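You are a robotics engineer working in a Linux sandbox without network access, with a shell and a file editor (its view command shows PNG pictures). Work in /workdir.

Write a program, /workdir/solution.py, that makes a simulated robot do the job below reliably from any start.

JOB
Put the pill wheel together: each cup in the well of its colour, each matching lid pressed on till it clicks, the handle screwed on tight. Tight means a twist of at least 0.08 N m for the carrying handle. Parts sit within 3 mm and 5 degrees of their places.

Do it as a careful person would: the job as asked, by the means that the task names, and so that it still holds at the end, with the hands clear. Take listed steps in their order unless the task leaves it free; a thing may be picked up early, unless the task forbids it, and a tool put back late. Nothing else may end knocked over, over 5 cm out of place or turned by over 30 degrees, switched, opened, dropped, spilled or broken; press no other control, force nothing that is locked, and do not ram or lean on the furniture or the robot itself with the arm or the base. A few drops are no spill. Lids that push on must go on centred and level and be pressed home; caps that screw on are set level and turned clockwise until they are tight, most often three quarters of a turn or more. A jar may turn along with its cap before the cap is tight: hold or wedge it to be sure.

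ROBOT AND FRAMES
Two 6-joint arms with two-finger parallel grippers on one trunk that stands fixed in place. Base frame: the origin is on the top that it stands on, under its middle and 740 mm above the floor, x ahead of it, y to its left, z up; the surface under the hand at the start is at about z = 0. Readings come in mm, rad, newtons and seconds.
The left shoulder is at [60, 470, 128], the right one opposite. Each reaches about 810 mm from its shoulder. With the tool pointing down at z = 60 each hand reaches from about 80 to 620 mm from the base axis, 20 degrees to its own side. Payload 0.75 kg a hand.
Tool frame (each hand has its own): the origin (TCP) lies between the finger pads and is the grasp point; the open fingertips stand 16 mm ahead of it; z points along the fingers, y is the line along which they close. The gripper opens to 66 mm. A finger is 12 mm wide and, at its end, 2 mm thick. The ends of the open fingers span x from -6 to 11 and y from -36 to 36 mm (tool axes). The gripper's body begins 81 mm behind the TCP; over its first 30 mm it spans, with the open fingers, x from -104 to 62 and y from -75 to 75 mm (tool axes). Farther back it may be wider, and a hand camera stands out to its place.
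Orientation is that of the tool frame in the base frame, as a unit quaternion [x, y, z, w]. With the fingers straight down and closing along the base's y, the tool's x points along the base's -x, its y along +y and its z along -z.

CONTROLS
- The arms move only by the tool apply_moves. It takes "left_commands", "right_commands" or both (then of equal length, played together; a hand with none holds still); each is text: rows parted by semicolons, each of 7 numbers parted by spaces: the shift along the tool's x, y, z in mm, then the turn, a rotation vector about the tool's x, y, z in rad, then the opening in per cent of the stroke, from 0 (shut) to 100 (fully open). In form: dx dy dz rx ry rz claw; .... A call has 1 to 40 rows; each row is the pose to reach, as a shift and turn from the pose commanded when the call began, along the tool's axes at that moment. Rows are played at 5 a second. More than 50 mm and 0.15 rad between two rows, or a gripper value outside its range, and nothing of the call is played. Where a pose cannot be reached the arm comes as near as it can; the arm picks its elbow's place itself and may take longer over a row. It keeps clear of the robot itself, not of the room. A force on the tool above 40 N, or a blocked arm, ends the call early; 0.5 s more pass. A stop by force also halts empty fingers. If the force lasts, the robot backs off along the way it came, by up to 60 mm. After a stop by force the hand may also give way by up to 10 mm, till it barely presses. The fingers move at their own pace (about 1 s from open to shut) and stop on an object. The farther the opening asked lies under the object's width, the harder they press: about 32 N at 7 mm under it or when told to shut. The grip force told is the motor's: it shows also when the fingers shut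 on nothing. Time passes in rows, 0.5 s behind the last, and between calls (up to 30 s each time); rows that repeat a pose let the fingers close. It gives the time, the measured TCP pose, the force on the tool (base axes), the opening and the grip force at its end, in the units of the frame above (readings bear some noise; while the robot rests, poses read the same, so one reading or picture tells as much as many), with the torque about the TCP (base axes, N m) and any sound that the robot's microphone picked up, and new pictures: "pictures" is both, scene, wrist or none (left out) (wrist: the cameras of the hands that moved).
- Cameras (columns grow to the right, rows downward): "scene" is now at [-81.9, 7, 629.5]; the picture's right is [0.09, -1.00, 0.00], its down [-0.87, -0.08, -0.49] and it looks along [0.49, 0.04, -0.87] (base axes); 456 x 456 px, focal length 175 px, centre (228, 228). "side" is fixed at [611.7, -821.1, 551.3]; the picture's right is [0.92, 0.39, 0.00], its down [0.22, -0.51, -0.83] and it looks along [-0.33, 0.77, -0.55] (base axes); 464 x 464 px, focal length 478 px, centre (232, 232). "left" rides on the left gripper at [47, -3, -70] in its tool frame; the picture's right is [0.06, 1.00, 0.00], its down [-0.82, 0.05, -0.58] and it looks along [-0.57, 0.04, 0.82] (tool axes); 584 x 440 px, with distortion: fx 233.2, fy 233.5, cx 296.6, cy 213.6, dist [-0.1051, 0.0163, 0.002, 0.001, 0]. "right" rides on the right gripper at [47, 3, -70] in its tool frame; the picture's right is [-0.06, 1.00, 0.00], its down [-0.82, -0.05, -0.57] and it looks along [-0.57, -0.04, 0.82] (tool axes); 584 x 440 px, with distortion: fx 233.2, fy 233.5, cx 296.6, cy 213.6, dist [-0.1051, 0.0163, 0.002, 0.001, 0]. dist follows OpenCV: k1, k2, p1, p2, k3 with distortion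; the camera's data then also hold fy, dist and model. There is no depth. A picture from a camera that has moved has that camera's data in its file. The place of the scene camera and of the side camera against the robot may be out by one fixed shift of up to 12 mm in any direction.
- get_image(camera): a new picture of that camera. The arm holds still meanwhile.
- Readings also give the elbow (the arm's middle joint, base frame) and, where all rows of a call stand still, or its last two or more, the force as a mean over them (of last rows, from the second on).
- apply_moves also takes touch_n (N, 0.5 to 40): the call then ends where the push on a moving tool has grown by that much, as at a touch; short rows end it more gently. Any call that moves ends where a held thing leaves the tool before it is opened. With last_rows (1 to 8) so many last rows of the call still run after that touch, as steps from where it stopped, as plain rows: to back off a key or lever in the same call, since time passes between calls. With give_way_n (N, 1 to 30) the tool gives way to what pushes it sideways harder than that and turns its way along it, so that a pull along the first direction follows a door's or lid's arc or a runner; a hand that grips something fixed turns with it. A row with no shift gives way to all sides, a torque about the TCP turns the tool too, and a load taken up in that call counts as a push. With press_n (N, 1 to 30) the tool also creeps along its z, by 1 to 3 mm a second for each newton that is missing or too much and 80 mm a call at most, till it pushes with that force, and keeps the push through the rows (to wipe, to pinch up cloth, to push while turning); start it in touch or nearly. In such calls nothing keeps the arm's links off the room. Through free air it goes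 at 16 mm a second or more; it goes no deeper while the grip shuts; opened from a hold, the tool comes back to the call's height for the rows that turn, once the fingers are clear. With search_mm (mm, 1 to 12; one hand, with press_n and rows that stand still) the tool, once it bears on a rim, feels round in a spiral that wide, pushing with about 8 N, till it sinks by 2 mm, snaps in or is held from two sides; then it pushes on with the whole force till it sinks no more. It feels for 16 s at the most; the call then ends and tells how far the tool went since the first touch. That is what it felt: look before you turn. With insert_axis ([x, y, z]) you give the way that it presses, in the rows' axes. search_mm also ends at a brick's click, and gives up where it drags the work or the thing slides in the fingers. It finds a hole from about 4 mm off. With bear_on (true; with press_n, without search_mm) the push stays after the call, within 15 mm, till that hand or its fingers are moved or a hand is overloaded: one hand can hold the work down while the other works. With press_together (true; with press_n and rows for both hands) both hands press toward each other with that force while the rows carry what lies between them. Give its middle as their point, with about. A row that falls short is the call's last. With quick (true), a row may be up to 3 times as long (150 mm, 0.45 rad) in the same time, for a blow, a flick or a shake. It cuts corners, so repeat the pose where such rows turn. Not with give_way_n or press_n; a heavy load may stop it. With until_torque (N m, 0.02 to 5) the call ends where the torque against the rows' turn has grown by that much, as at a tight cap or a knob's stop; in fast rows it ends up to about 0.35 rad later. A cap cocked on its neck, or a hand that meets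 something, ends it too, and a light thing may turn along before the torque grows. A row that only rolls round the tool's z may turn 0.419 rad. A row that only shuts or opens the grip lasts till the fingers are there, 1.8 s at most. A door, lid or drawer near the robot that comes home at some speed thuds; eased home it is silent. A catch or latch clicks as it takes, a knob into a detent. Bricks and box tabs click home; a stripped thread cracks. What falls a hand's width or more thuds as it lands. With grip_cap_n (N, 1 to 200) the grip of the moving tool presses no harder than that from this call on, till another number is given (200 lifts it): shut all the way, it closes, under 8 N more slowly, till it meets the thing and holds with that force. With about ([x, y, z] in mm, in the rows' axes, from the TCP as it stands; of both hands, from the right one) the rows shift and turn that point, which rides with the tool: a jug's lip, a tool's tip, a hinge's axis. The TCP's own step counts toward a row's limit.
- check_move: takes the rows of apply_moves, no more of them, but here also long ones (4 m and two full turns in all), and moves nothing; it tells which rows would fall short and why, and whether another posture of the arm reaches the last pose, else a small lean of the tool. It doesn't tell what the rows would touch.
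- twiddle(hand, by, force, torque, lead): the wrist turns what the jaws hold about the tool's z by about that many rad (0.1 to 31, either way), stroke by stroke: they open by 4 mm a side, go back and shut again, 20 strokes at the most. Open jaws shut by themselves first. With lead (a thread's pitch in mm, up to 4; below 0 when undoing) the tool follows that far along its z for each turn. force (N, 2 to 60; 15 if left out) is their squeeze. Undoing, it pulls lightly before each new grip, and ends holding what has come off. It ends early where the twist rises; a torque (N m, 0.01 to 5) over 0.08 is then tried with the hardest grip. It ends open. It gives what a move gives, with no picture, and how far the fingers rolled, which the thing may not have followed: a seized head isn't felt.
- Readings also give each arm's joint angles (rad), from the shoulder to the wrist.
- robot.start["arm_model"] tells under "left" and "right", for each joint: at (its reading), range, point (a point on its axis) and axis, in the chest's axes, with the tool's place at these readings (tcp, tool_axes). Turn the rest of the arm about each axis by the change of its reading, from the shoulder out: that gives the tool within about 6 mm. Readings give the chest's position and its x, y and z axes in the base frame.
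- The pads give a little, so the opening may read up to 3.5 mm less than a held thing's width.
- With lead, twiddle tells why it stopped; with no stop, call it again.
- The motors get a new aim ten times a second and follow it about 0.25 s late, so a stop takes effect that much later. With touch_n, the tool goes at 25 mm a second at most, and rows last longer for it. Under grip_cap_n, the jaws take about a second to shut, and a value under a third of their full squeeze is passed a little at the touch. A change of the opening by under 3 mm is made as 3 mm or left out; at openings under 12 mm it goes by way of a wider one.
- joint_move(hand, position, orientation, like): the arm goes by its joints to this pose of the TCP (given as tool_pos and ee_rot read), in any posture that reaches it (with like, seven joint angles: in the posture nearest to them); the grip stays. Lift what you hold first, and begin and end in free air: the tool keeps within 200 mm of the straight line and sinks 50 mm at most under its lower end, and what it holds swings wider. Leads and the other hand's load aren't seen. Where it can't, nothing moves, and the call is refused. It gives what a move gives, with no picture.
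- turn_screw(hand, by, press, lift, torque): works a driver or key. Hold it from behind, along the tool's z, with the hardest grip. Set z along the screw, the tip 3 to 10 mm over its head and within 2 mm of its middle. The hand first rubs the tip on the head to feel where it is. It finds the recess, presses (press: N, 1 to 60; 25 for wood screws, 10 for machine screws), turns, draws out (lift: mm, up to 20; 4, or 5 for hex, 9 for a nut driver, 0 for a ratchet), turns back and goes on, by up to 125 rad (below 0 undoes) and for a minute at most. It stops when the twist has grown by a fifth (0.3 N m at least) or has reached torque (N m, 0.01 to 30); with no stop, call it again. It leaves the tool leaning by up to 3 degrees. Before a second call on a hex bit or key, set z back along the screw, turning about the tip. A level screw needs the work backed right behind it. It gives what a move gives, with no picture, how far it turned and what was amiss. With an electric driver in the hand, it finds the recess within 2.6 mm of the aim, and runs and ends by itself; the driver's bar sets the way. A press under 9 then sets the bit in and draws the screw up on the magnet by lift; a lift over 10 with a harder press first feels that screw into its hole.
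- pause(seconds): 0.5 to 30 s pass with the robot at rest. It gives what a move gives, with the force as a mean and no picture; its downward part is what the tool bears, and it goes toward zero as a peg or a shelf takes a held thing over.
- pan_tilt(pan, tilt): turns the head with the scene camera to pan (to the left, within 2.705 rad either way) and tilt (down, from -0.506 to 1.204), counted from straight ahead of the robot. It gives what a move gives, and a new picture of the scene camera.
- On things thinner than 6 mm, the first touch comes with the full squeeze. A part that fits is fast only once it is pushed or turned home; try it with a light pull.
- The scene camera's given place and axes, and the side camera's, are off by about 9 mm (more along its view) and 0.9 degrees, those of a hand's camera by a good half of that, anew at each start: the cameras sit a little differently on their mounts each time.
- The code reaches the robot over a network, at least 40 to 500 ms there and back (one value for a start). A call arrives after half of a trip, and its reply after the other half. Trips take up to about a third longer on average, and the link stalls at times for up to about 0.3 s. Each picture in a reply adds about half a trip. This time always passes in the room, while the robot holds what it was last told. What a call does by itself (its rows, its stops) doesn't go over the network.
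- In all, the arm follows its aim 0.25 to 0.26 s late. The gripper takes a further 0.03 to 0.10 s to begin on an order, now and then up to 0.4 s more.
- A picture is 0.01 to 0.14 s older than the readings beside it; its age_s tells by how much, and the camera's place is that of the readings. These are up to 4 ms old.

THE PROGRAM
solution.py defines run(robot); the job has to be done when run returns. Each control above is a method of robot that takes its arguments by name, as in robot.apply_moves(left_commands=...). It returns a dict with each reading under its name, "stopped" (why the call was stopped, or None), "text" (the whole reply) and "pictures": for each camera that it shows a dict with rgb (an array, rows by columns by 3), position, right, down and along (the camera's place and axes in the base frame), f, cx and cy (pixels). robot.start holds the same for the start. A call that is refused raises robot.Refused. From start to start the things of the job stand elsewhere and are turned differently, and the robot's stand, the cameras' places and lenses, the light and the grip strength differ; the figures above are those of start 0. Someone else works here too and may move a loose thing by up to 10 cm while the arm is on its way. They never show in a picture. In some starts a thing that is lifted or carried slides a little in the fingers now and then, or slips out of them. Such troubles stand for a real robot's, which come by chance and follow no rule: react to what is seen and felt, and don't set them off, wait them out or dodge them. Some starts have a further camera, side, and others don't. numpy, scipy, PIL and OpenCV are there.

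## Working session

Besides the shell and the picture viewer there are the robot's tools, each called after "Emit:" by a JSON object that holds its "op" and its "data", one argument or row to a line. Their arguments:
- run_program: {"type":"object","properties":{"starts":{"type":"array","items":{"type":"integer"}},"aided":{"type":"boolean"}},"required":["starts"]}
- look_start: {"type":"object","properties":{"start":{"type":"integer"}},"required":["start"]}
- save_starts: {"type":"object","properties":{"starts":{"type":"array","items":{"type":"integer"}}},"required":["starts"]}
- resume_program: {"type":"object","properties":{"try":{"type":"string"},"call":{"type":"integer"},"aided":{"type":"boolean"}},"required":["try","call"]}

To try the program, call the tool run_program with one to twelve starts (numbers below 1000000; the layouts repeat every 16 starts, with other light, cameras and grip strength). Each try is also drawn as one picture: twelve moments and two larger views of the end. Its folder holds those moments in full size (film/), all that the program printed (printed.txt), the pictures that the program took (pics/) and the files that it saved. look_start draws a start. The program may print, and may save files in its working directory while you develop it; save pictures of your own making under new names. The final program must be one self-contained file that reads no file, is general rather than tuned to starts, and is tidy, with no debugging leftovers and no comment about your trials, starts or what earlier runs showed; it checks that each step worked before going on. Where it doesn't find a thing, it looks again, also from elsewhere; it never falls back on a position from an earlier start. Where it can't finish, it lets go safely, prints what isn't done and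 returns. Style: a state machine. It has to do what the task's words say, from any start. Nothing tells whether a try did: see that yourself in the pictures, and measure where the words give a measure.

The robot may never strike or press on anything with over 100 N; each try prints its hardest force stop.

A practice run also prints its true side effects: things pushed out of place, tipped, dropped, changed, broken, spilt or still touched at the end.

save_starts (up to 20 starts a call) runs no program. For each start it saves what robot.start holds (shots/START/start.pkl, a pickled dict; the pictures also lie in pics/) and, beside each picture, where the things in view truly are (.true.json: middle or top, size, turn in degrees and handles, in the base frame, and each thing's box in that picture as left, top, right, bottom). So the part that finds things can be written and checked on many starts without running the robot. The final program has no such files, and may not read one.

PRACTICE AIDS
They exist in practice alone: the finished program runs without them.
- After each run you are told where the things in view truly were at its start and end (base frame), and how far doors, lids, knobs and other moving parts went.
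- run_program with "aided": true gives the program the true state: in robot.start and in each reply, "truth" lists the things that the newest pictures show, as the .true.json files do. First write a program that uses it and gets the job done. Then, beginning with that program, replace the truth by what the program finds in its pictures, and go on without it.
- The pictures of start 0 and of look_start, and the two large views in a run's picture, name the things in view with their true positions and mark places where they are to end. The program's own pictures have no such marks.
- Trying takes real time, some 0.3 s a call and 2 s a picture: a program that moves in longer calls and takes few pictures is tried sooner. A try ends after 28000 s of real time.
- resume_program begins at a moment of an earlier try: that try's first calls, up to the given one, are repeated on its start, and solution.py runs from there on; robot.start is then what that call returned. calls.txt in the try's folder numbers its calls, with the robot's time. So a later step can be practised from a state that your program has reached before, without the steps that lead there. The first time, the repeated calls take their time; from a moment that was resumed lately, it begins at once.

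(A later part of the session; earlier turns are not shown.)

Emit:
{"op": "run_program", "data": {
  "starts": [300,301,302,303,304,305,306,307,308,309,310,311]
}}

```text
start 300: the program ran to its end; ended at 1059 s after 473 calls; force stops 0; side effects: none; picture: runs/043_start300/film.png
truly, at the start (base frame, mm): pill wheel middle [310.0, 7.0, 11.0], turned -92.0 degrees; pill cup middle [464.0, -137.0, 20.0], turned -111.0 degrees; pill cup middle [308.0, 443.0, 20.0], turned 24.0 degrees; pill cup middle [176.0, 323.0, 20.0], turned -174.0 degrees; pill cup middle [360.0, 218.0, 20.0], turned -70.0 degrees; pill cup middle [487.0, 256.0, 20.0], turned 91.0 degrees; pill cup middle [44.0, 166.0, 20.0], turned 88.0 degrees; pill cup middle [423.0, 160.0, 20.0], turned 164.0 degrees; pill cup lid middle [39.0, -244.0, 7.0], turned -85.0 degrees; pill cup lid middle [129.0, -255.0, 7.0], turned -90.0 degrees; pill cup lid middle [488.0, 51.0, 7.0], turned -34.0 degrees; pill cup lid middle [419.0, -402.0, 7.0], turned -154.0 degrees; pill cup lid middle [258.0, -262.0, 7.0], turned -105.0 degrees; pill cup lid middle [382.0, -315.0, 7.0], turned -113.0 degrees; pill cup lid middle [206.0, -160.0, 7.0], turned -169.0 degrees; carrying handle middle [353.0, -176.0, 16.0], turned 114.0 degrees
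truly, at the end (base frame, mm): pill wheel middle [310.0, 7.0, 11.0], turned -92.0 degrees; pill cup middle [244.0, 9.0, 29.0], turned -90.0 degrees; pill cup middle [271.0, 61.0, 29.0], turned -69.0 degrees; pill cup middle [327.0, 70.0, 29.0], turned -132.0 degrees; pill cup middle [371.0, 34.0, 29.0], turned -92.0 degrees; pill cup middle [368.0, -23.0, 29.0], turned 43.0 degrees; pill cup middle [322.0, -57.0, 29.0], turned -64.0 degrees; pill cup middle [267.0, -42.0, 29.0], turned -94.0 degrees; pill cup lid middle [244.0, 9.0, 47.0], turned -100.0 degrees; pill cup lid middle [271.0, 61.0, 47.0], turned 57.0 degrees; pill cup lid middle [327.0, 70.0, 47.0], turned -19.0 degrees; pill cup lid middle [371.0, 34.0, 47.0], turned 129.0 degrees; pill cup lid middle [368.0, -23.0, 47.0], turned 26.0 degrees; pill cup lid middle [322.0, -57.0, 47.0], turned -115.0 degrees; pill cup lid middle [267.0, -42.0, 47.0], turned 113.0 degrees; carrying handle middle [310.0, 7.0, 49.0], turned 57.0 degrees
The pill wheel is put together.

start 301: the program ran to its end; ended at 1078 s after 490 calls; force stops 0; side effects: none; picture: runs/043_start301/film.png
truly, at the start (base frame, mm): pill wheel middle [289.0, -109.0, 11.0], turned -89.0 degrees; pill cup middle [126.0, 31.0, 20.0], turned -170.0 degrees; pill cup middle [322.0, 76.0, 20.0], turned -119.0 degrees; pill cup middle [305.0, 349.0, 20.0], turned 19.0 degrees; pill cup middle [320.0, 232.0, 20.0], turned 10.0 degrees; pill cup middle [451.0, 14.0, 20.0], turned 13.0 degrees; pill cup middle [215.0, 278.0, 20.0], turned -177.0 degrees; pill cup middle [253.0, 75.0, 20.0], turned -161.0 degrees; pill cup lid middle [186.0, -276.0, 7.0], turned -75.0 degrees; pill cup lid middle [463.0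, -284.0, 7.0], turned -156.0 degrees; pill cup lid middle [173.0, -389.0, 7.0], turned -41.0 degrees; pill cup lid middle [496.0, -486.0, 7.0], turned 117.0 degrees; pill cup lid middle [535.0, -410.0, 7.0], turned 148.0 degrees; pill cup lid middle [376.0, -416.0, 7.0], turned -65.0 degrees; pill cup lid middle [322.0, -260.0, 7.0], turned 15.0 degrees; carrying handle middle [473.0, -132.0, 16.0], turned 119.0 degrees
truly, at the end (base frame, mm): pill wheel middle [287.0, -108.0, 11.0], turned -90.0 degrees; pill cup middle [221.0, -108.0, 29.0], turned 176.0 degrees; pill cup middle [246.0, -57.0, 29.0], turned -152.0 degrees; pill cup middle [302.0, -44.0, 29.0], turned 108.0 degrees; pill cup middle [347.0, -79.0, 29.0], turned -125.0 degrees; pill cup middle [347.0, -136.0, 29.0], turned 13.0 degrees; pill cup middle [303.0, -173.0, 29.0], turned 169.0 degrees; pill cup middle [246.0, -161.0, 29.0], turned -106.0 degrees; pill cup lid middle [221.0, -108.0, 47.0], turned 16.0 degrees; pill cup lid middle [246.0, -57.0, 47.0], turned -155.0 degrees; pill cup lid middle [302.0, -44.0, 47.0], turned -71.0 degrees; pill cup lid middle [347.0, -79.0, 47.0], turned -109.0 degrees; pill cup lid middle [347.0, -136.0, 47.0], turned 178.0 degrees; pill cup lid middle [303.0, -173.0, 47.0], turned -50.0 degrees; pill cup lid middle [246.0, -161.0, 47.0], turned -31.0 degrees; carrying handle middle [287.0, -108.0, 49.0], turned 21.0 degrees
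The pill wheel is put together.

start 302: the program ran to its end; ended at 1012 s after 479 calls; force stops 0; side effects: none; picture: runs/043_start302/film.png
truly, at the start (base frame, mm): pill wheel middle [320.0, 0.0, 11.0], turned -90.0 degrees; pill cup middle [368.0, 168.0, 20.0], turned 148.0 degrees; pill cup middle [430.0, 155.0, 20.0], turned 12.0 degrees; pill cup middle [261.0, 146.0, 20.0], turned 31.0 degrees; pill cup middle [432.0, 312.0, 20.0], turned -114.0 degrees; pill cup middle [112.0, 125.0, 20.0], turned -154.0 degrees; pill cup middle [517.0, 76.0, 20.0], turned 55.0 degrees; pill cup middle [250.0, 295.0, 20.0], turned -35.0 degrees; pill cup lid middle [274.0, -356.0, 7.0], turned 12.0 degrees; pill cup lid middle [295.0, -194.0, 7.0], turned -149.0 degrees; pill cup lid middle [515.0, -213.0, 7.0], turned 132.0 degrees; pill cup lid middle [63.0, -102.0, 7.0], turned -112.0 degrees; pill cup lid middle [210.0, -472.0, 7.0], turned 134.0 degrees; pill cup lid middle [459.0, -319.0, 7.0], turned 143.0 degrees; pill cup lid middle [194.0, -234.0, 7.0], turned 80.0 degrees; carrying handle middle [403.0, -207.0, 16.0], turned -151.0 degrees
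truly, at the end (base frame, mm): pill wheel middle [320.0, -2.0, 11.0], turned -91.0 degrees; pill cup middle [254.0, -1.0, 29.0], turned 133.0 degrees; pill cup middle [279.0, 50.0, 29.0], turned -52.0 degrees; pill cup middle [335.0, 61.0, 29.0], turned 72.0 degrees; pill cup middle [380.0, 25.0, 29.0], turned -159.0 degrees; pill cup middle [379.0, -31.0, 29.0], turned -4.0 degrees; pill cup middle [334.0, -67.0, 29.0], turned 50.0 degrees; pill cup middle [277.0, -53.0, 29.0], turned -66.0 degrees; pill cup lid middle [254.0, -1.0, 47.0], turned 116.0 degrees; pill cup lid middle [279.0, 50.0, 47.0], turned -133.0 degrees; pill cup lid middle [335.0, 61.0, 47.0], turned 133.0 degrees; pill cup lid middle [380.0, 25.0, 47.0], turned -24.0 degrees; pill cup lid middle [379.0, -31.0, 47.0], turned 32.0 degrees; pill cup lid middle [334.0, -67.0, 47.0], turned -127.0 degrees; pill cup lid middle [277.0, -53.0, 47.0], turned 35.0 degrees; carrying handle middle [320.0, -2.0, 49.0], turned 56.0 degrees
The pill wheel is put together.

start 303: the program ran to its end; ended at 1229 s after 497 calls; force stops 0; side effects: none; picture: runs/043_start303/film.png
truly, at the start (base frame, mm): pill wheel middle [270.0, 0.0, 11.0], turned -90.0 degrees; pill cup middle [102.0, 70.0, 20.0], turned -21.0 degrees; pill cup middle [430.0, 188.0, 20.0], turned -71.0 degrees; pill cup middle [113.0, 343.0, 20.0], turned -119.0 degrees; pill cup middle [193.0, 372.0, 20.0], turned -132.0 degrees; pill cup middle [231.0, 164.0, 20.0], turned -92.0 degrees; pill cup middle [421.0, 32.0, 20.0], turned -58.0 degrees; pill cup middle [362.0, 337.0, 20.0], turned -167.0 degrees; pill cup lid middle [358.0, -444.0, 7.0], turned 54.0 degrees; pill cup lid middle [59.0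, -134.0, 7.0], turned 56.0 degrees; pill cup lid middle [241.0, -263.0, 7.0], turned -117.0 degrees; pill cup lid middle [318.0, -335.0, 7.0], turned 5.0 degrees; pill cup lid middle [98.0, -208.0, 7.0], turned -66.0 degrees; pill cup lid middle [366.0, -211.0, 7.0], turned -20.0 degrees; pill cup lid middle [435.0, -111.0, 7.0], turned 54.0 degrees; carrying handle middle [213.0, -440.0, 16.0], turned 29.0 degrees
truly, at the end (base frame, mm): pill wheel middle [271.0, 1.0, 11.0], turned -90.0 degrees; pill cup middle [205.0, 2.0, 29.0], turned -6.0 degrees; pill cup middle [230.0, 53.0, 29.0], turned -151.0 degrees; pill cup middle [286.0, 66.0, 29.0], turned -70.0 degrees; pill cup middle [330.0, 30.0, 29.0], turned -109.0 degrees; pill cup middle [330.0, -27.0, 29.0], turned -149.0 degrees; pill cup middle [285.0, -63.0, 29.0], turned -118.0 degrees; pill cup middle [229.0, -50.0, 29.0], turned -170.0 degrees; pill cup lid middle [205.0, 2.0, 47.0], turned 129.0 degrees; pill cup lid middle [230.0, 53.0, 47.0], turned 11.0 degrees; pill cup lid middle [286.0, 66.0, 47.0], turned 33.0 degrees; pill cup lid middle [330.0, 30.0, 47.0], turned -105.0 degrees; pill cup lid middle [330.0, -27.0, 47.0], turned 7.0 degrees; pill cup lid middle [285.0, -63.0, 47.0], turned -27.0 degrees; pill cup lid middle [229.0, -50.0, 47.0], turned 8.0 degrees; carrying handle middle [271.0, 1.0, 49.0], turned 51.0 degrees
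The pill wheel is put together.

start 304: the program ran to its end; ended at 1184 s after 511 calls; force stops 0; side effects: none; picture: runs/043_start304/film.png
truly, at the start (base frame, mm): pill wheel middle [326.0, -21.0, 11.0], turned 100.0 degrees; pill cup middle [188.0, 183.0, 20.0], turned -118.0 degrees; pill cup middle [310.0, 187.0, 20.0], turned -37.0 degrees; pill cup middle [361.0, 253.0, 20.0], turned 29.0 degrees; pill cup middle [239.0, 414.0, 20.0], turned 25.0 degrees; pill cup middle [303.0, 379.0, 20.0], turned 116.0 degrees; pill cup middle [188.0, 265.0, 20.0], turned -61.0 degrees; pill cup middle [516.0, 275.0, 20.0], turned -74.0 degrees; pill cup lid middle [579.0, -352.0, 7.0], turned 150.0 degrees; pill cup lid middle [144.0, -125.0, 7.0], turned -174.0 degrees; pill cup lid middle [127.0, -333.0, 7.0], turned -3.0 degrees; pill cup lid middle [187.0, -256.0, 7.0], turned -150.0 degrees; pill cup lid middle [555.0, -250.0, 7.0], turned 178.0 degrees; pill cup lid middle [487.0, -164.0, 7.0], turned -168.0 degrees; pill cup lid middle [118.0, -194.0, 7.0], turned -10.0 degrees; carrying handle middle [366.0, -295.0, 16.0], turned -96.0 degrees
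truly, at the end (base frame, mm): pill wheel middle [324.0, -23.0, 11.0], turned 98.0 degrees; pill cup middle [389.0, -14.0, 29.0], turned -109.0 degrees; pill cup middle [372.0, -67.0, 29.0], turned 130.0 degrees; pill cup middle [318.0, -89.0, 29.0], turned -113.0 degrees; pill cup middle [269.0, -59.0, 29.0], turned 176.0 degrees; pill cup middle [261.0, -3.0, 29.0], turned 103.0 degrees; pill cup middle [300.0, 39.0, 29.0], turned -82.0 degrees; pill cup middle [357.0, 34.0, 29.0], turned -23.0 degrees; pill cup lid middle [389.0, -14.0, 47.0], turned -96.0 degrees; pill cup lid middle [372.0, -67.0, 47.0], turned 148.0 degrees; pill cup lid middle [318.0, -89.0, 47.0], turned -38.0 degrees; pill cup lid middle [269.0, -59.0, 47.0], turned -68.0 degrees; pill cup lid middle [261.0, -3.0, 47.0], turned -156.0 degrees; pill cup lid middle [300.0, 39.0, 47.0], turned -176.0 degrees; pill cup lid middle [357.0, 34.0, 47.0], turned 60.0 degrees; carrying handle middle [324.0, -23.0, 49.0], turned 41.0 degrees
The pill wheel is put together.

start 305: the program ran to its end; ended at 982 s after 479 calls; force stops 0; side effects: none; picture: runs/043_start305/film.png
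truly, at the start (base frame, mm): pill wheel middle [205.0, -24.0, 11.0], turned -5.0 degrees; pill cup middle [343.0, 274.0, 20.0], turned 101.0 degrees; pill cup middle [364.0, 115.0, 20.0], turned -15.0 degrees; pill cup middle [466.0, 297.0, 20.0], turned -69.0 degrees; pill cup middle [274.0, 184.0, 20.0], turned -169.0 degrees; pill cup middle [451.0, 142.0, 20.0], turned -35.0 degrees; pill cup middle [174.0, 296.0, 20.0], turned 42.0 degrees; pill cup middle [355.0, 367.0, 20.0], turned -63.0 degrees; pill cup lid middle [413.0, -198.0, 7.0], turned 126.0 degrees; pill cup lid middle [256.0, -341.0, 7.0], turned 173.0 degrees; pill cup lid middle [381.0, -466.0, 7.0], turned 24.0 degrees; pill cup lid middle [392.0, -307.0, 7.0], turned -62.0 degrees; pill cup lid middle [101.0, -296.0, 7.0], turned 49.0 degrees; pill cup lid middle [511.0, -315.0, 7.0], turned -177.0 degrees; pill cup lid middle [390.0, -100.0, 7.0], turned -19.0 degrees; carrying handle middle [303.0, -266.0, 16.0], turned -160.0 degrees
truly, at the end (base frame, mm): pill wheel middle [204.0, -23.0, 11.0], turned -5.0 degrees; pill cup middle [198.0, -88.0, 29.0], turned 47.0 degrees; pill cup middle [149.0, -59.0, 29.0], turned -36.0 degrees; pill cup middle [141.0, -2.0, 29.0], turned -91.0 degrees; pill cup middle [181.0, 39.0, 29.0], turned 152.0 degrees; pill cup middle [238.0, 34.0, 29.0], turned -2.0 degrees; pill cup middle [269.0, -14.0, 29.0], turned 21.0 degrees; pill cup middle [252.0, -68.0, 29.0], turned 21.0 degrees; pill cup lid middle [198.0, -88.0, 47.0], turned 164.0 degrees; pill cup lid middle [149.0, -59.0, 47.0], turned -163.0 degrees; pill cup lid middle [141.0, -2.0, 47.0], turned 154.0 degrees; pill cup lid middle [181.0, 39.0, 47.0], turned -53.0 degrees; pill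 cup lid middle [238.0, 34.0, 47.0], turned -30.0 degrees; pill cup lid middle [269.0, -14.0, 47.0], turned -34.0 degrees; pill cup lid middle [252.0, -68.0, 47.0], turned -25.0 degrees; carrying handle middle [204.0, -23.0, 49.0], turned 68.0 degrees
The pill wheel is put together.

start 306: the program ran to its end; ended at 1088 s after 493 calls; force stops 0; side effects: none; picture: runs/043_start306/film.png
truly, at the start (base frame, mm): pill wheel middle [249.0, 101.0, 11.0], turned -94.0 degrees; pill cup middle [519.0, 203.0, 20.0], turned 167.0 degrees; pill cup middle [464.0, 263.0, 20.0], turned 79.0 degrees; pill cup middle [272.0, 404.0, 20.0], turned -155.0 degrees; pill cup middle [363.0, 306.0, 20.0], turned -38.0 degrees; pill cup middle [469.0, 129.0, 20.0], turned -120.0 degrees; pill cup middle [248.0, 480.0, 20.0], turned -80.0 degrees; pill cup middle [50.0, 128.0, 20.0], turned 19.0 degrees; pill cup lid middle [106.0, -254.0, 7.0], turned -127.0 degrees; pill cup lid middle [505.0, -225.0, 7.0], turned -34.0 degrees; pill cup lid middle [340.0, -149.0, 7.0], turned 59.0 degrees; pill cup lid middle [371.0, -229.0, 7.0], turned -68.0 degrees; pill cup lid middle [281.0, -233.0, 7.0], turned 5.0 degrees; pill cup lid middle [524.0, 14.0, 7.0], turned -8.0 degrees; pill cup lid middle [477.0, -79.0, 7.0], turned 35.0 degrees; carrying handle middle [226.0, -147.0, 16.0], turned 123.0 degrees
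truly, at the end (base frame, mm): pill wheel middle [246.0, 111.0, 11.0], turned -95.0 degrees; pill cup middle [180.0, 116.0, 29.0], turned 118.0 degrees; pill cup middle [210.0, 165.0, 29.0], turned -16.0 degrees; pill cup middle [266.0, 173.0, 29.0], turned -145.0 degrees; pill cup middle [308.0, 133.0, 29.0], turned -63.0 degrees; pill cup middle [303.0, 77.0, 29.0], turned -161.0 degrees; pill cup middle [255.0, 44.0, 29.0], turned -175.0 degrees; pill cup middle [200.0, 63.0, 29.0], turned 91.0 degrees; pill cup lid middle [180.0, 116.0, 47.0], turned 94.0 degrees; pill cup lid middle [210.0, 165.0, 47.0], turned 95.0 degrees; pill cup lid middle [266.0, 173.0, 47.0], turned -96.0 degrees; pill cup lid middle [308.0, 133.0, 47.0], turned -133.0 degrees; pill cup lid middle [303.0, 77.0, 47.0], turned -136.0 degrees; pill cup lid middle [255.0, 44.0, 47.0], turned 31.0 degrees; pill cup lid middle [200.0, 63.0, 47.0], turned 124.0 degrees; carrying handle middle [246.0, 111.0, 49.0], turned -160.0 degrees
The pill wheel is put together.

start 307: the program ran to its end; ended at 1050 s after 481 calls; force stops 0; side effects: none; picture: runs/043_start307/film.png
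truly, at the start (base frame, mm): pill wheel middle [265.0, -43.0, 11.0], turned -38.0 degrees; pill cup middle [275.0, 214.0, 20.0], turned -18.0 degrees; pill cup middle [98.0, 246.0, 20.0], turned -159.0 degrees; pill cup middle [324.0, 317.0, 20.0], turned -129.0 degrees; pill cup middle [469.0, 173.0, 20.0], turned -36.0 degrees; pill cup middle [406.0, 339.0, 20.0], turned 52.0 degrees; pill cup middle [346.0, 190.0, 20.0], turned 66.0 degrees; pill cup middle [215.0, 387.0, 20.0], turned -147.0 degrees; pill cup lid middle [306.0, -343.0, 7.0], turned 133.0 degrees; pill cup lid middle [419.0, -333.0, 7.0], turned 103.0 degrees; pill cup lid middle [179.0, -276.0, 7.0], turned -77.0 degrees; pill cup lid middle [397.0, -408.0, 7.0], turned 68.0 degrees; pill cup lid middle [478.0, -198.0, 7.0], turned 95.0 degrees; pill cup lid middle [487.0, -284.0, 7.0], turned 15.0 degrees; pill cup lid middle [270.0, -253.0, 7.0], turned 108.0 degrees; carrying handle middle [379.0, -260.0, 16.0], turned -7.0 degrees
truly, at the end (base frame, mm): pill wheel middle [266.0, -47.0, 11.0], turned -40.0 degrees; pill cup middle [224.0, -98.0, 29.0], turned -44.0 degrees; pill cup middle [199.0, -46.0, 29.0], turned -158.0 degrees; pill cup middle [226.0, 5.0, 29.0], turned 173.0 degrees; pill cup middle [282.0, 17.0, 29.0], turned -15.0 degrees; pill cup middle [326.0, -20.0, 29.0], turned -7.0 degrees; pill cup middle [324.0, -77.0, 29.0], turned -169.0 degrees; pill cup middle [279.0, -112.0, 29.0], turned 69.0 degrees; pill cup lid middle [224.0, -98.0, 47.0], turned 140.0 degrees; pill cup lid middle [199.0, -46.0, 47.0], turned -132.0 degrees; pill cup lid middle [226.0, 5.0, 47.0], turned -88.0 degrees; pill cup lid middle [282.0, 17.0, 47.0], turned -119.0 degrees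; pill cup lid middle [326.0, -20.0, 47.0], turned 101.0 degrees; pill cup lid middle [324.0, -77.0, 47.0], turned 22.0 degrees; pill cup lid middle [279.0, -112.0, 47.0], turned 58.0 degrees; carrying handle middle [266.0, -47.0, 49.0], turned -107.0 degrees
The pill wheel is put together.

start 308: the program ran to its end; ended at 1048 s after 494 calls; force stops 0; side effects: none; picture: runs/043_start308/film.png
truly, at the start (base frame, mm): pill wheel middle [257.0, -35.0, 11.0], turned -95.0 degrees; pill cup middle [279.0, 291.0, 20.0], turned -116.0 degrees; pill cup middle [493.0, 199.0, 20.0], turned 176.0 degrees; pill cup middle [418.0, 9.0, 20.0], turned 107.0 degrees; pill cup middle [116.0, 256.0, 20.0], turned 7.0 degrees; pill cup middle [236.0, 193.0, 20.0], turned 151.0 degrees; pill cup middle [200.0, 119.0, 20.0], turned -107.0 degrees; pill cup middle [362.0, 125.0, 20.0], turned 27.0 degrees; pill cup lid middle [222.0, -233.0, 7.0], turned 154.0 degrees; pill cup lid middle [54.0, -176.0, 7.0], turned -172.0 degrees; pill cup lid middle [308.0, -258.0, 7.0], turned -68.0 degrees; pill cup lid middle [240.0, -433.0, 7.0], turned 47.0 degrees; pill cup lid middle [423.0, -93.0, 7.0], turned 167.0 degrees; pill cup lid middle [450.0, -321.0, 7.0], turned -36.0 degrees; pill cup lid middle [237.0, -346.0, 7.0], turned 170.0 degrees; carrying handle middle [430.0, -238.0, 16.0], turned 166.0 degrees
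truly, at the end (base frame, mm): pill wheel middle [256.0, -35.0, 11.0], turned -95.0 degrees; pill cup middle [189.0, -29.0, 29.0], turned -157.0 degrees; pill cup middle [219.0, 21.0, 29.0], turned 110.0 degrees; pill cup middle [276.0, 27.0, 29.0], turned 149.0 degrees; pill cup middle [317.0, -12.0, 29.0], turned -5.0 degrees; pill cup middle [312.0, -68.0, 29.0], turned -81.0 degrees; pill cup middle [265.0, -100.0, 29.0], turned -113.0 degrees; pill cup middle [210.0, -82.0, 29.0], turned 7.0 degrees; pill cup lid middle [189.0, -29.0, 47.0], turned -122.0 degrees; pill cup lid middle [219.0, 21.0, 47.0], turned 138.0 degrees; pill cup lid middle [276.0, 27.0, 47.0], turned -111.0 degrees; pill cup lid middle [317.0, -12.0, 47.0], turned 177.0 degrees; pill cup lid middle [312.0, -68.0, 47.0], turned 162.0 degrees; pill cup lid middle [265.0, -100.0, 47.0], turned -83.0 degrees; pill cup lid middle [210.0, -82.0, 47.0], turned -77.0 degrees; carrying handle middle [256.0, -35.0, 49.0], turned 57.0 degrees
The pill wheel is put together.

start 309: the program ran to its end; ended at 1031 s after 485 calls; force stops 0; side effects: none; picture: runs/043_start309/film.png
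truly, at the start (base frame, mm): pill wheel middle [254.0, 91.0, 11.0], turned -91.0 degrees; pill cup middle [356.0, 549.0, 20.0], turned -135.0 degrees; pill cup middle [454.0, 271.0, 20.0], turned -118.0 degrees; pill cup middle [272.0, 392.0, 20.0], turned 116.0 degrees; pill cup middle [386.0, 277.0, 20.0], turned -62.0 degrees; pill cup middle [219.0, 273.0, 20.0], turned 76.0 degrees; pill cup middle [218.0, 565.0, 20.0], turned 0.0 degrees; pill cup middle [393.0, 374.0, 20.0], turned 65.0 degrees; pill cup lid middle [192.0, -115.0, 7.0], turned -176.0 degrees; pill cup lid middle [344.0, -228.0, 7.0], turned 45.0 degrees; pill cup lid middle [168.0, -210.0, 7.0], turned 93.0 degrees; pill cup lid middle [319.0, -113.0, 7.0], turned 21.0 degrees; pill cup lid middle [266.0, -313.0, 7.0], turned 1.0 degrees; pill cup lid middle [388.0, -73.0, 7.0], turned -96.0 degrees; pill cup lid middle [489.0, -136.0, 7.0], turned 127.0 degrees; carrying handle middle [68.0, -234.0, 16.0], turned -66.0 degrees
truly, at the end (base frame, mm): pill wheel middle [251.0, 96.0, 11.0], turned -91.0 degrees; pill cup middle [185.0, 97.0, 29.0], turned 133.0 degrees; pill cup middle [211.0, 148.0, 29.0], turned 151.0 degrees; pill cup middle [266.0, 160.0, 29.0], turned 131.0 degrees; pill cup middle [311.0, 124.0, 29.0], turned -92.0 degrees; pill cup middle [310.0, 67.0, 29.0], turned 63.0 degrees; pill cup middle [264.0, 32.0, 29.0], turned -123.0 degrees; pill cup middle [209.0, 46.0, 29.0], turned 55.0 degrees; pill cup lid middle [185.0, 97.0, 47.0], turned -160.0 degrees; pill cup lid middle [211.0, 148.0, 47.0], turned 15.0 degrees; pill cup lid middle [266.0, 160.0, 47.0], turned -44.0 degrees; pill cup lid middle [311.0, 124.0, 47.0], turned 51.0 degrees; pill cup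 lid middle [310.0, 67.0, 47.0], turned -165.0 degrees; pill cup lid middle [264.0, 32.0, 47.0], turned -82.0 degrees; pill cup lid middle [209.0, 46.0, 47.0], turned 172.0 degrees; carrying handle middle [251.0, 96.0, 49.0], turned 157.0 degrees
The pill wheel is put together.

start 310: the program ran to its end; ended at 1074 s after 492 calls; force stops 0; side effects: none; picture: runs/043_start310/film.png
truly, at the start (base frame, mm): pill wheel middle [266.0, 94.0, 11.0], turned 174.0 degrees; pill cup middle [426.0, 146.0, 20.0], turned 108.0 degrees; pill cup middle [198.0, 552.0, 20.0], turned -21.0 degrees; pill cup middle [351.0, 314.0, 20.0], turned 161.0 degrees; pill cup middle [104.0, 232.0, 20.0], turned -25.0 degrees; pill cup middle [545.0, 350.0, 20.0], turned -88.0 degrees; pill cup middle [423.0, 249.0, 20.0], turned 44.0 degrees; pill cup middle [174.0, 372.0, 20.0], turned -134.0 degrees; pill cup lid middle [249.0, -205.0, 7.0], turned 31.0 degrees; pill cup lid middle [132.0, -233.0, 7.0], turned 112.0 degrees; pill cup lid middle [339.0, -276.0, 7.0], turned 61.0 degrees; pill cup lid middle [456.0, -42.0, 7.0], turned 12.0 degrees; pill cup lid middle [370.0, -142.0, 7.0], turned -76.0 degrees; pill cup lid middle [460.0, 45.0, 7.0], turned 147.0 degrees; pill cup lid middle [239.0, -132.0, 7.0], turned -37.0 degrees; carrying handle middle [456.0, -173.0, 16.0], turned 94.0 degrees
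truly, at the end (base frame, mm): pill wheel middle [264.0, 98.0, 11.0], turned 176.0 degrees; pill cup middle [268.0, 164.0, 29.0], turned 98.0 degrees; pill cup middle [319.0, 135.0, 29.0], turned -100.0 degrees; pill cup middle [328.0, 78.0, 29.0], turned 141.0 degrees; pill cup middle [289.0, 37.0, 29.0], turned -29.0 degrees; pill cup middle [232.0, 41.0, 29.0], turned -122.0 degrees; pill cup middle [200.0, 87.0, 29.0], turned 9.0 degrees; pill cup middle [215.0, 142.0, 29.0], turned 161.0 degrees; pill cup lid middle [268.0, 164.0, 47.0], turned 177.0 degrees; pill cup lid middle [319.0, 135.0, 47.0], turned -71.0 degrees; pill cup lid middle [328.0, 78.0, 47.0], turned -62.0 degrees; pill cup lid middle [289.0, 37.0, 47.0], turned 11.0 degrees; pill cup lid middle [232.0, 41.0, 47.0], turned -125.0 degrees; pill cup lid middle [200.0, 87.0, 47.0], turned 129.0 degrees; pill cup lid middle [215.0, 142.0, 47.0], turned -87.0 degrees; carrying handle middle [264.0, 98.0, 49.0], turned -170.0 degrees
The pill wheel is put together.

start 311: the program ran to its end; ended at 1112 s after 535 calls; force stops 0; side effects: none; picture: runs/043_start311/film.png
truly, at the start (base frame, mm): pill wheel middle [238.0, 64.0, 11.0], turned -101.0 degrees; pill cup middle [72.0, 275.0, 20.0], turned 169.0 degrees; pill cup middle [318.0, 243.0, 20.0], turned 134.0 degrees; pill cup middle [327.0, 350.0, 20.0], turned 128.0 degrees; pill cup middle [195.0, 231.0, 20.0], turned 27.0 degrees; pill cup middle [458.0, 107.0, 20.0], turned 1.0 degrees; pill cup middle [486.0, 256.0, 20.0], turned -115.0 degrees; pill cup middle [316.0, 418.0, 20.0], turned -1.0 degrees; pill cup lid middle [579.0, -303.0, 7.0], turned 159.0 degrees; pill cup lid middle [398.0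, -306.0, 7.0], turned -3.0 degrees; pill cup lid middle [428.0, -3.0, 7.0], turned 139.0 degrees; pill cup lid middle [192.0, -129.0, 7.0], turned 57.0 degrees; pill cup lid middle [274.0, -114.0, 7.0], turned -119.0 degrees; pill cup lid middle [422.0, -138.0, 7.0], turned 109.0 degrees; pill cup lid middle [84.0, -261.0, 7.0], turned -89.0 degrees; carrying handle middle [487.0, -247.0, 16.0], turned -131.0 degrees
truly, at the end (base frame, mm): pill wheel middle [233.0, 74.0, 11.0], turned -100.0 degrees; pill cup middle [168.0, 86.0, 29.0], turned -167.0 degrees; pill cup middle [202.0, 131.0, 29.0], turned 66.0 degrees; pill cup middle [259.0, 135.0, 29.0], turned 144.0 degrees; pill cup middle [298.0, 91.0, 29.0], turned 35.0 degrees; pill cup middle [288.0, 35.0, 29.0], turned -39.0 degrees; pill cup middle [237.0, 7.0, 29.0], turned 137.0 degrees; pill cup middle [184.0, 29.0, 29.0], turned -8.0 degrees; pill cup lid middle [168.0, 86.0, 47.0], turned -136.0 degrees; pill cup lid middle [202.0, 131.0, 47.0], turned -162.0 degrees; pill cup lid middle [259.0, 135.0, 47.0], turned -80.0 degrees; pill cup lid middle [298.0, 91.0, 47.0], turned 78.0 degrees; pill cup lid middle [288.0, 35.0, 47.0], turned -113.0 degrees; pill cup lid middle [237.0, 7.0, 47.0], turned 84.0 degrees; pill cup lid middle [184.0, 29.0, 47.0], turned -7.0 degrees; carrying handle middle [233.0, 74.0, 49.0], turned 149.0 degrees
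The pill wheel is put together.
```

```bash
cd /workdir; ls runs/043_start300; ls runs/043_start300/film; cat runs/043_start300/printed.txt; tail -30 runs/043_start300/calls.txt | cut -c1-260
```

```text
calls.txt
film
film.png
pics
printed.txt
solution.py
00_0s.png
01_46s.png
02_82s.png
03_120s.png
04_171s.png
05_240s.png
06_376s.png
07_520s.png
08_645s.png
09_756s.png
10_932s.png
11_1059s.png
The pill wheel is put together.
444 989.3 s apply_moves
445 994.6 s apply_moves
446 997.4 s apply_moves
447 999.8 s apply_moves
448 1000.8 s apply_moves
449 1005.8 s apply_moves
450 1006.9 s apply_moves
451 1008.1 s apply_moves
452 1009.2 s apply_moves
453 1010.4 s apply_moves
454 1011.5 s apply_moves
455 1012.6 s apply_moves
456 1013.8 s apply_moves
457 1015.0 s apply_moves
458 1016.2 s apply_moves
459 1017.3 s apply_moves
460 1018.4 s apply_moves
461 1019.6 s apply_moves
462 1020.7 s apply_moves
463 1021.9 s apply_moves
464 1023.0 s apply_moves
465 1024.3 s apply_moves
466 1026.6 s apply_moves
467 1028.6 s apply_moves
468 1029.6 s joint_move
469 1035.7 s apply_moves
470 1040.2 s apply_moves
471 1044.6 s apply_moves
472 1052.0 s apply_moves
473 1058.9 s apply_moves
```

View /workdir/runs/043_start311/film.png

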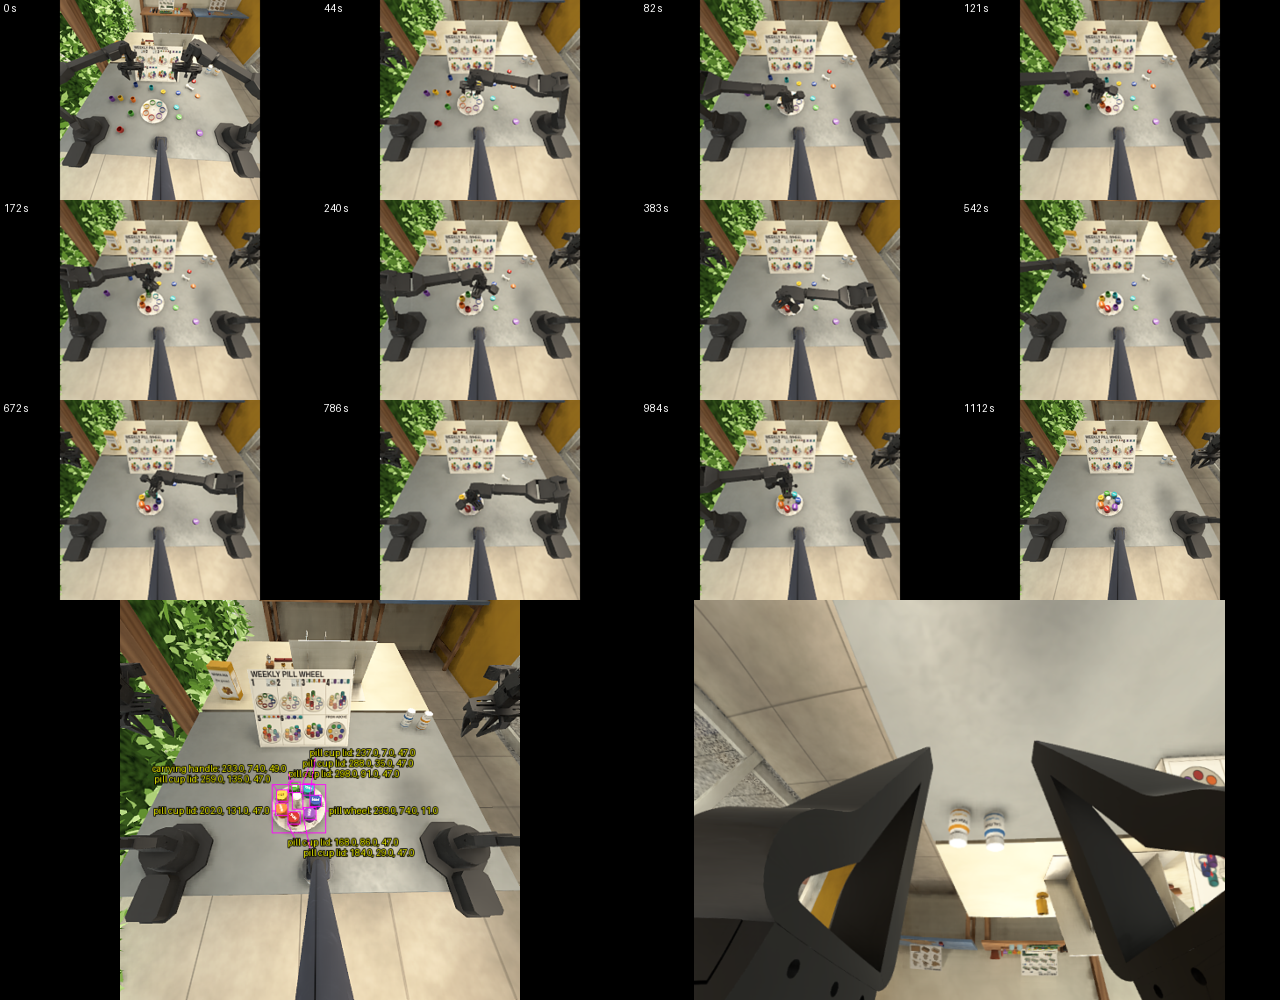

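```bash
cd /workdir && ls runs/043_start300/pics | tail -8; ls runs/043_start300/pics | wc -l; cat > dev/ends.py <<'E'
import sys,glob,cv2,numpy as np
run,out=sys.argv[1:3]
tiles=[]
for d in sorted(glob.glob(f'/workdir/runs/{run}_*')):
    f=sorted(glob.glob(d+'/pics/*.png'))[-3]
    im=cv2.imread(f); h,w=im.shape[:2]
    c=im[60:320,w//2-130:w//2+130]
    c=cv2.resize(c,(390,390),interpolation=cv2.INTER_CUBIC)
    cv2.putText(c,d.split('start')[-1]+' '+f.split('/')[-1],(4,16),0,0.5,(0,0,255),1)
    tiles.append(c)
while len(tiles)%4: tiles.append(tiles[0]*0)
cv2.imwrite(out,np.vstack([np.hstack(tiles[i:i+4]) for i in range(0,len(tiles),4)]))
E
python3 dev/ends.py 043 /tmp/ends043.png
```

```text
500_right.json
500_right.png
525_left.json
525_left.png
526_left.json
526_left.png
528_left.json
528_left.png
314
```

View /tmp/ends043.png

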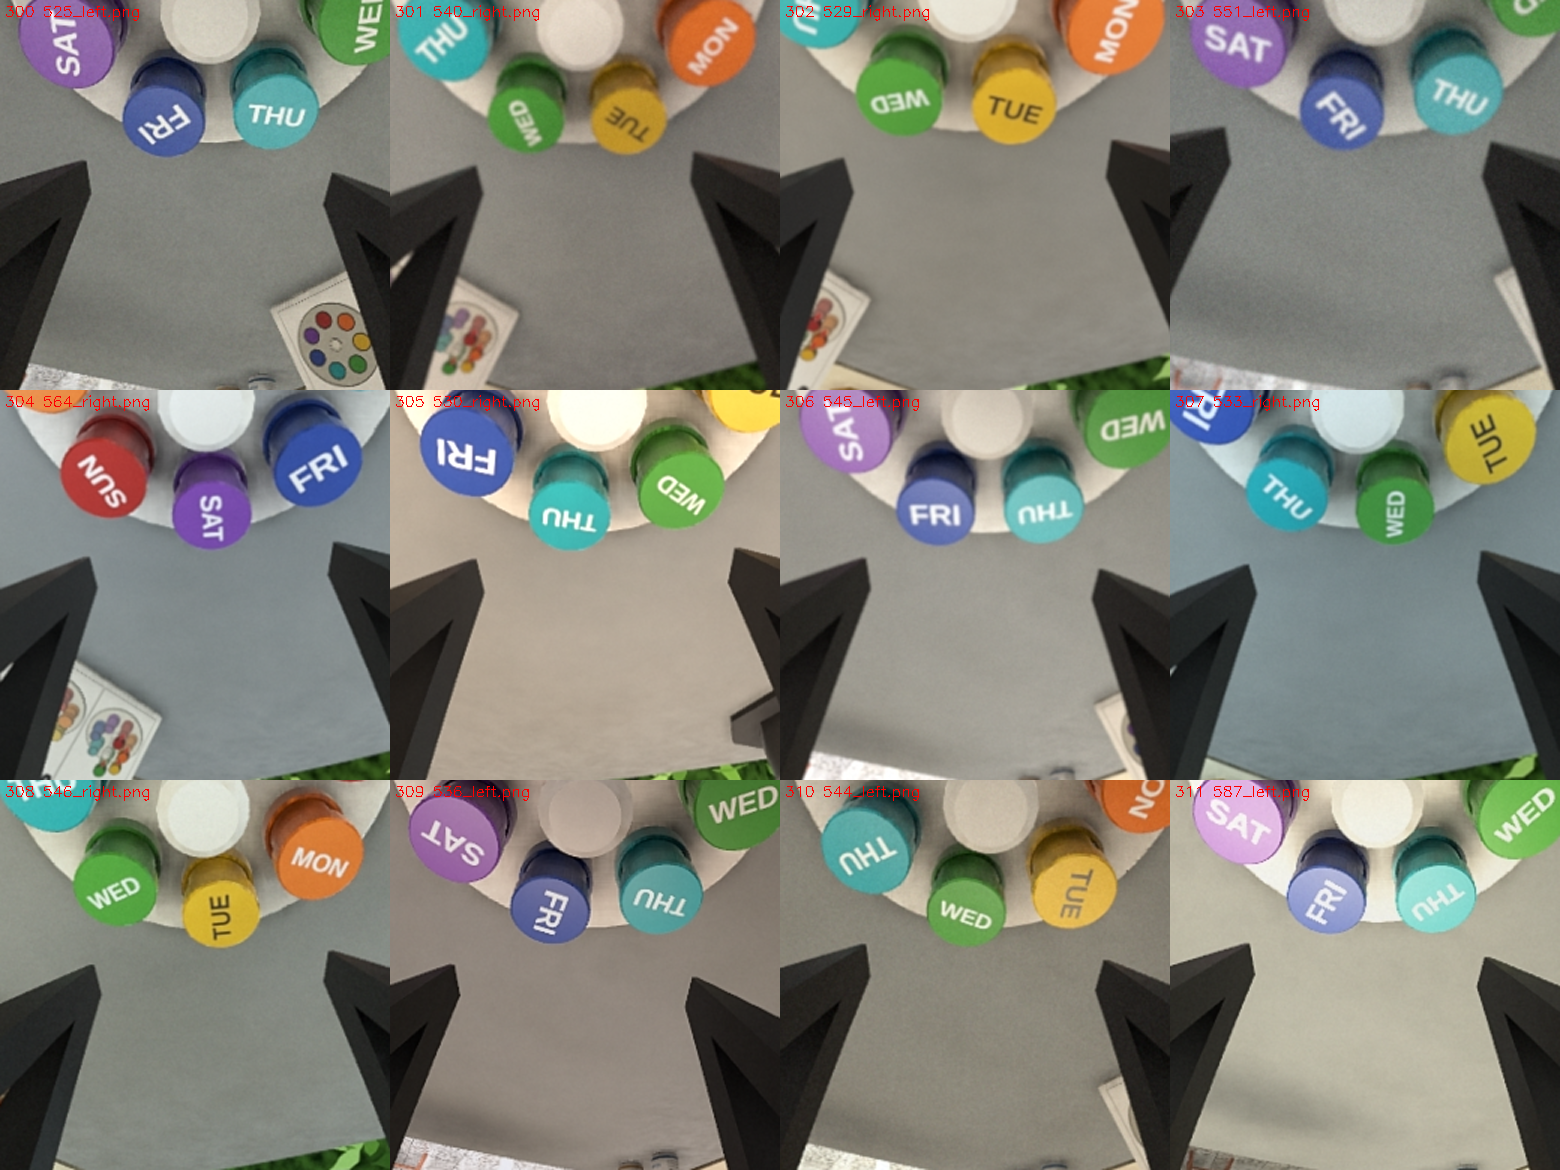

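```bash
cd /workdir && sed -i 's/c=im\[60:320,w\/\/2-130:w\/\/2+130\]/c=im[0:200,w\/\/2-150:w\/\/2+160]/; s/(390,390)/(465,300)/; s/%4/%3/; s/i:i+4/i:i+3/; s/len(tiles),4/len(tiles),3/; s/\[-3\]/[-1]/' dev/ends.py && python3 dev/ends.py 043 /tmp/ends043.png
```

```text
(no output)
```

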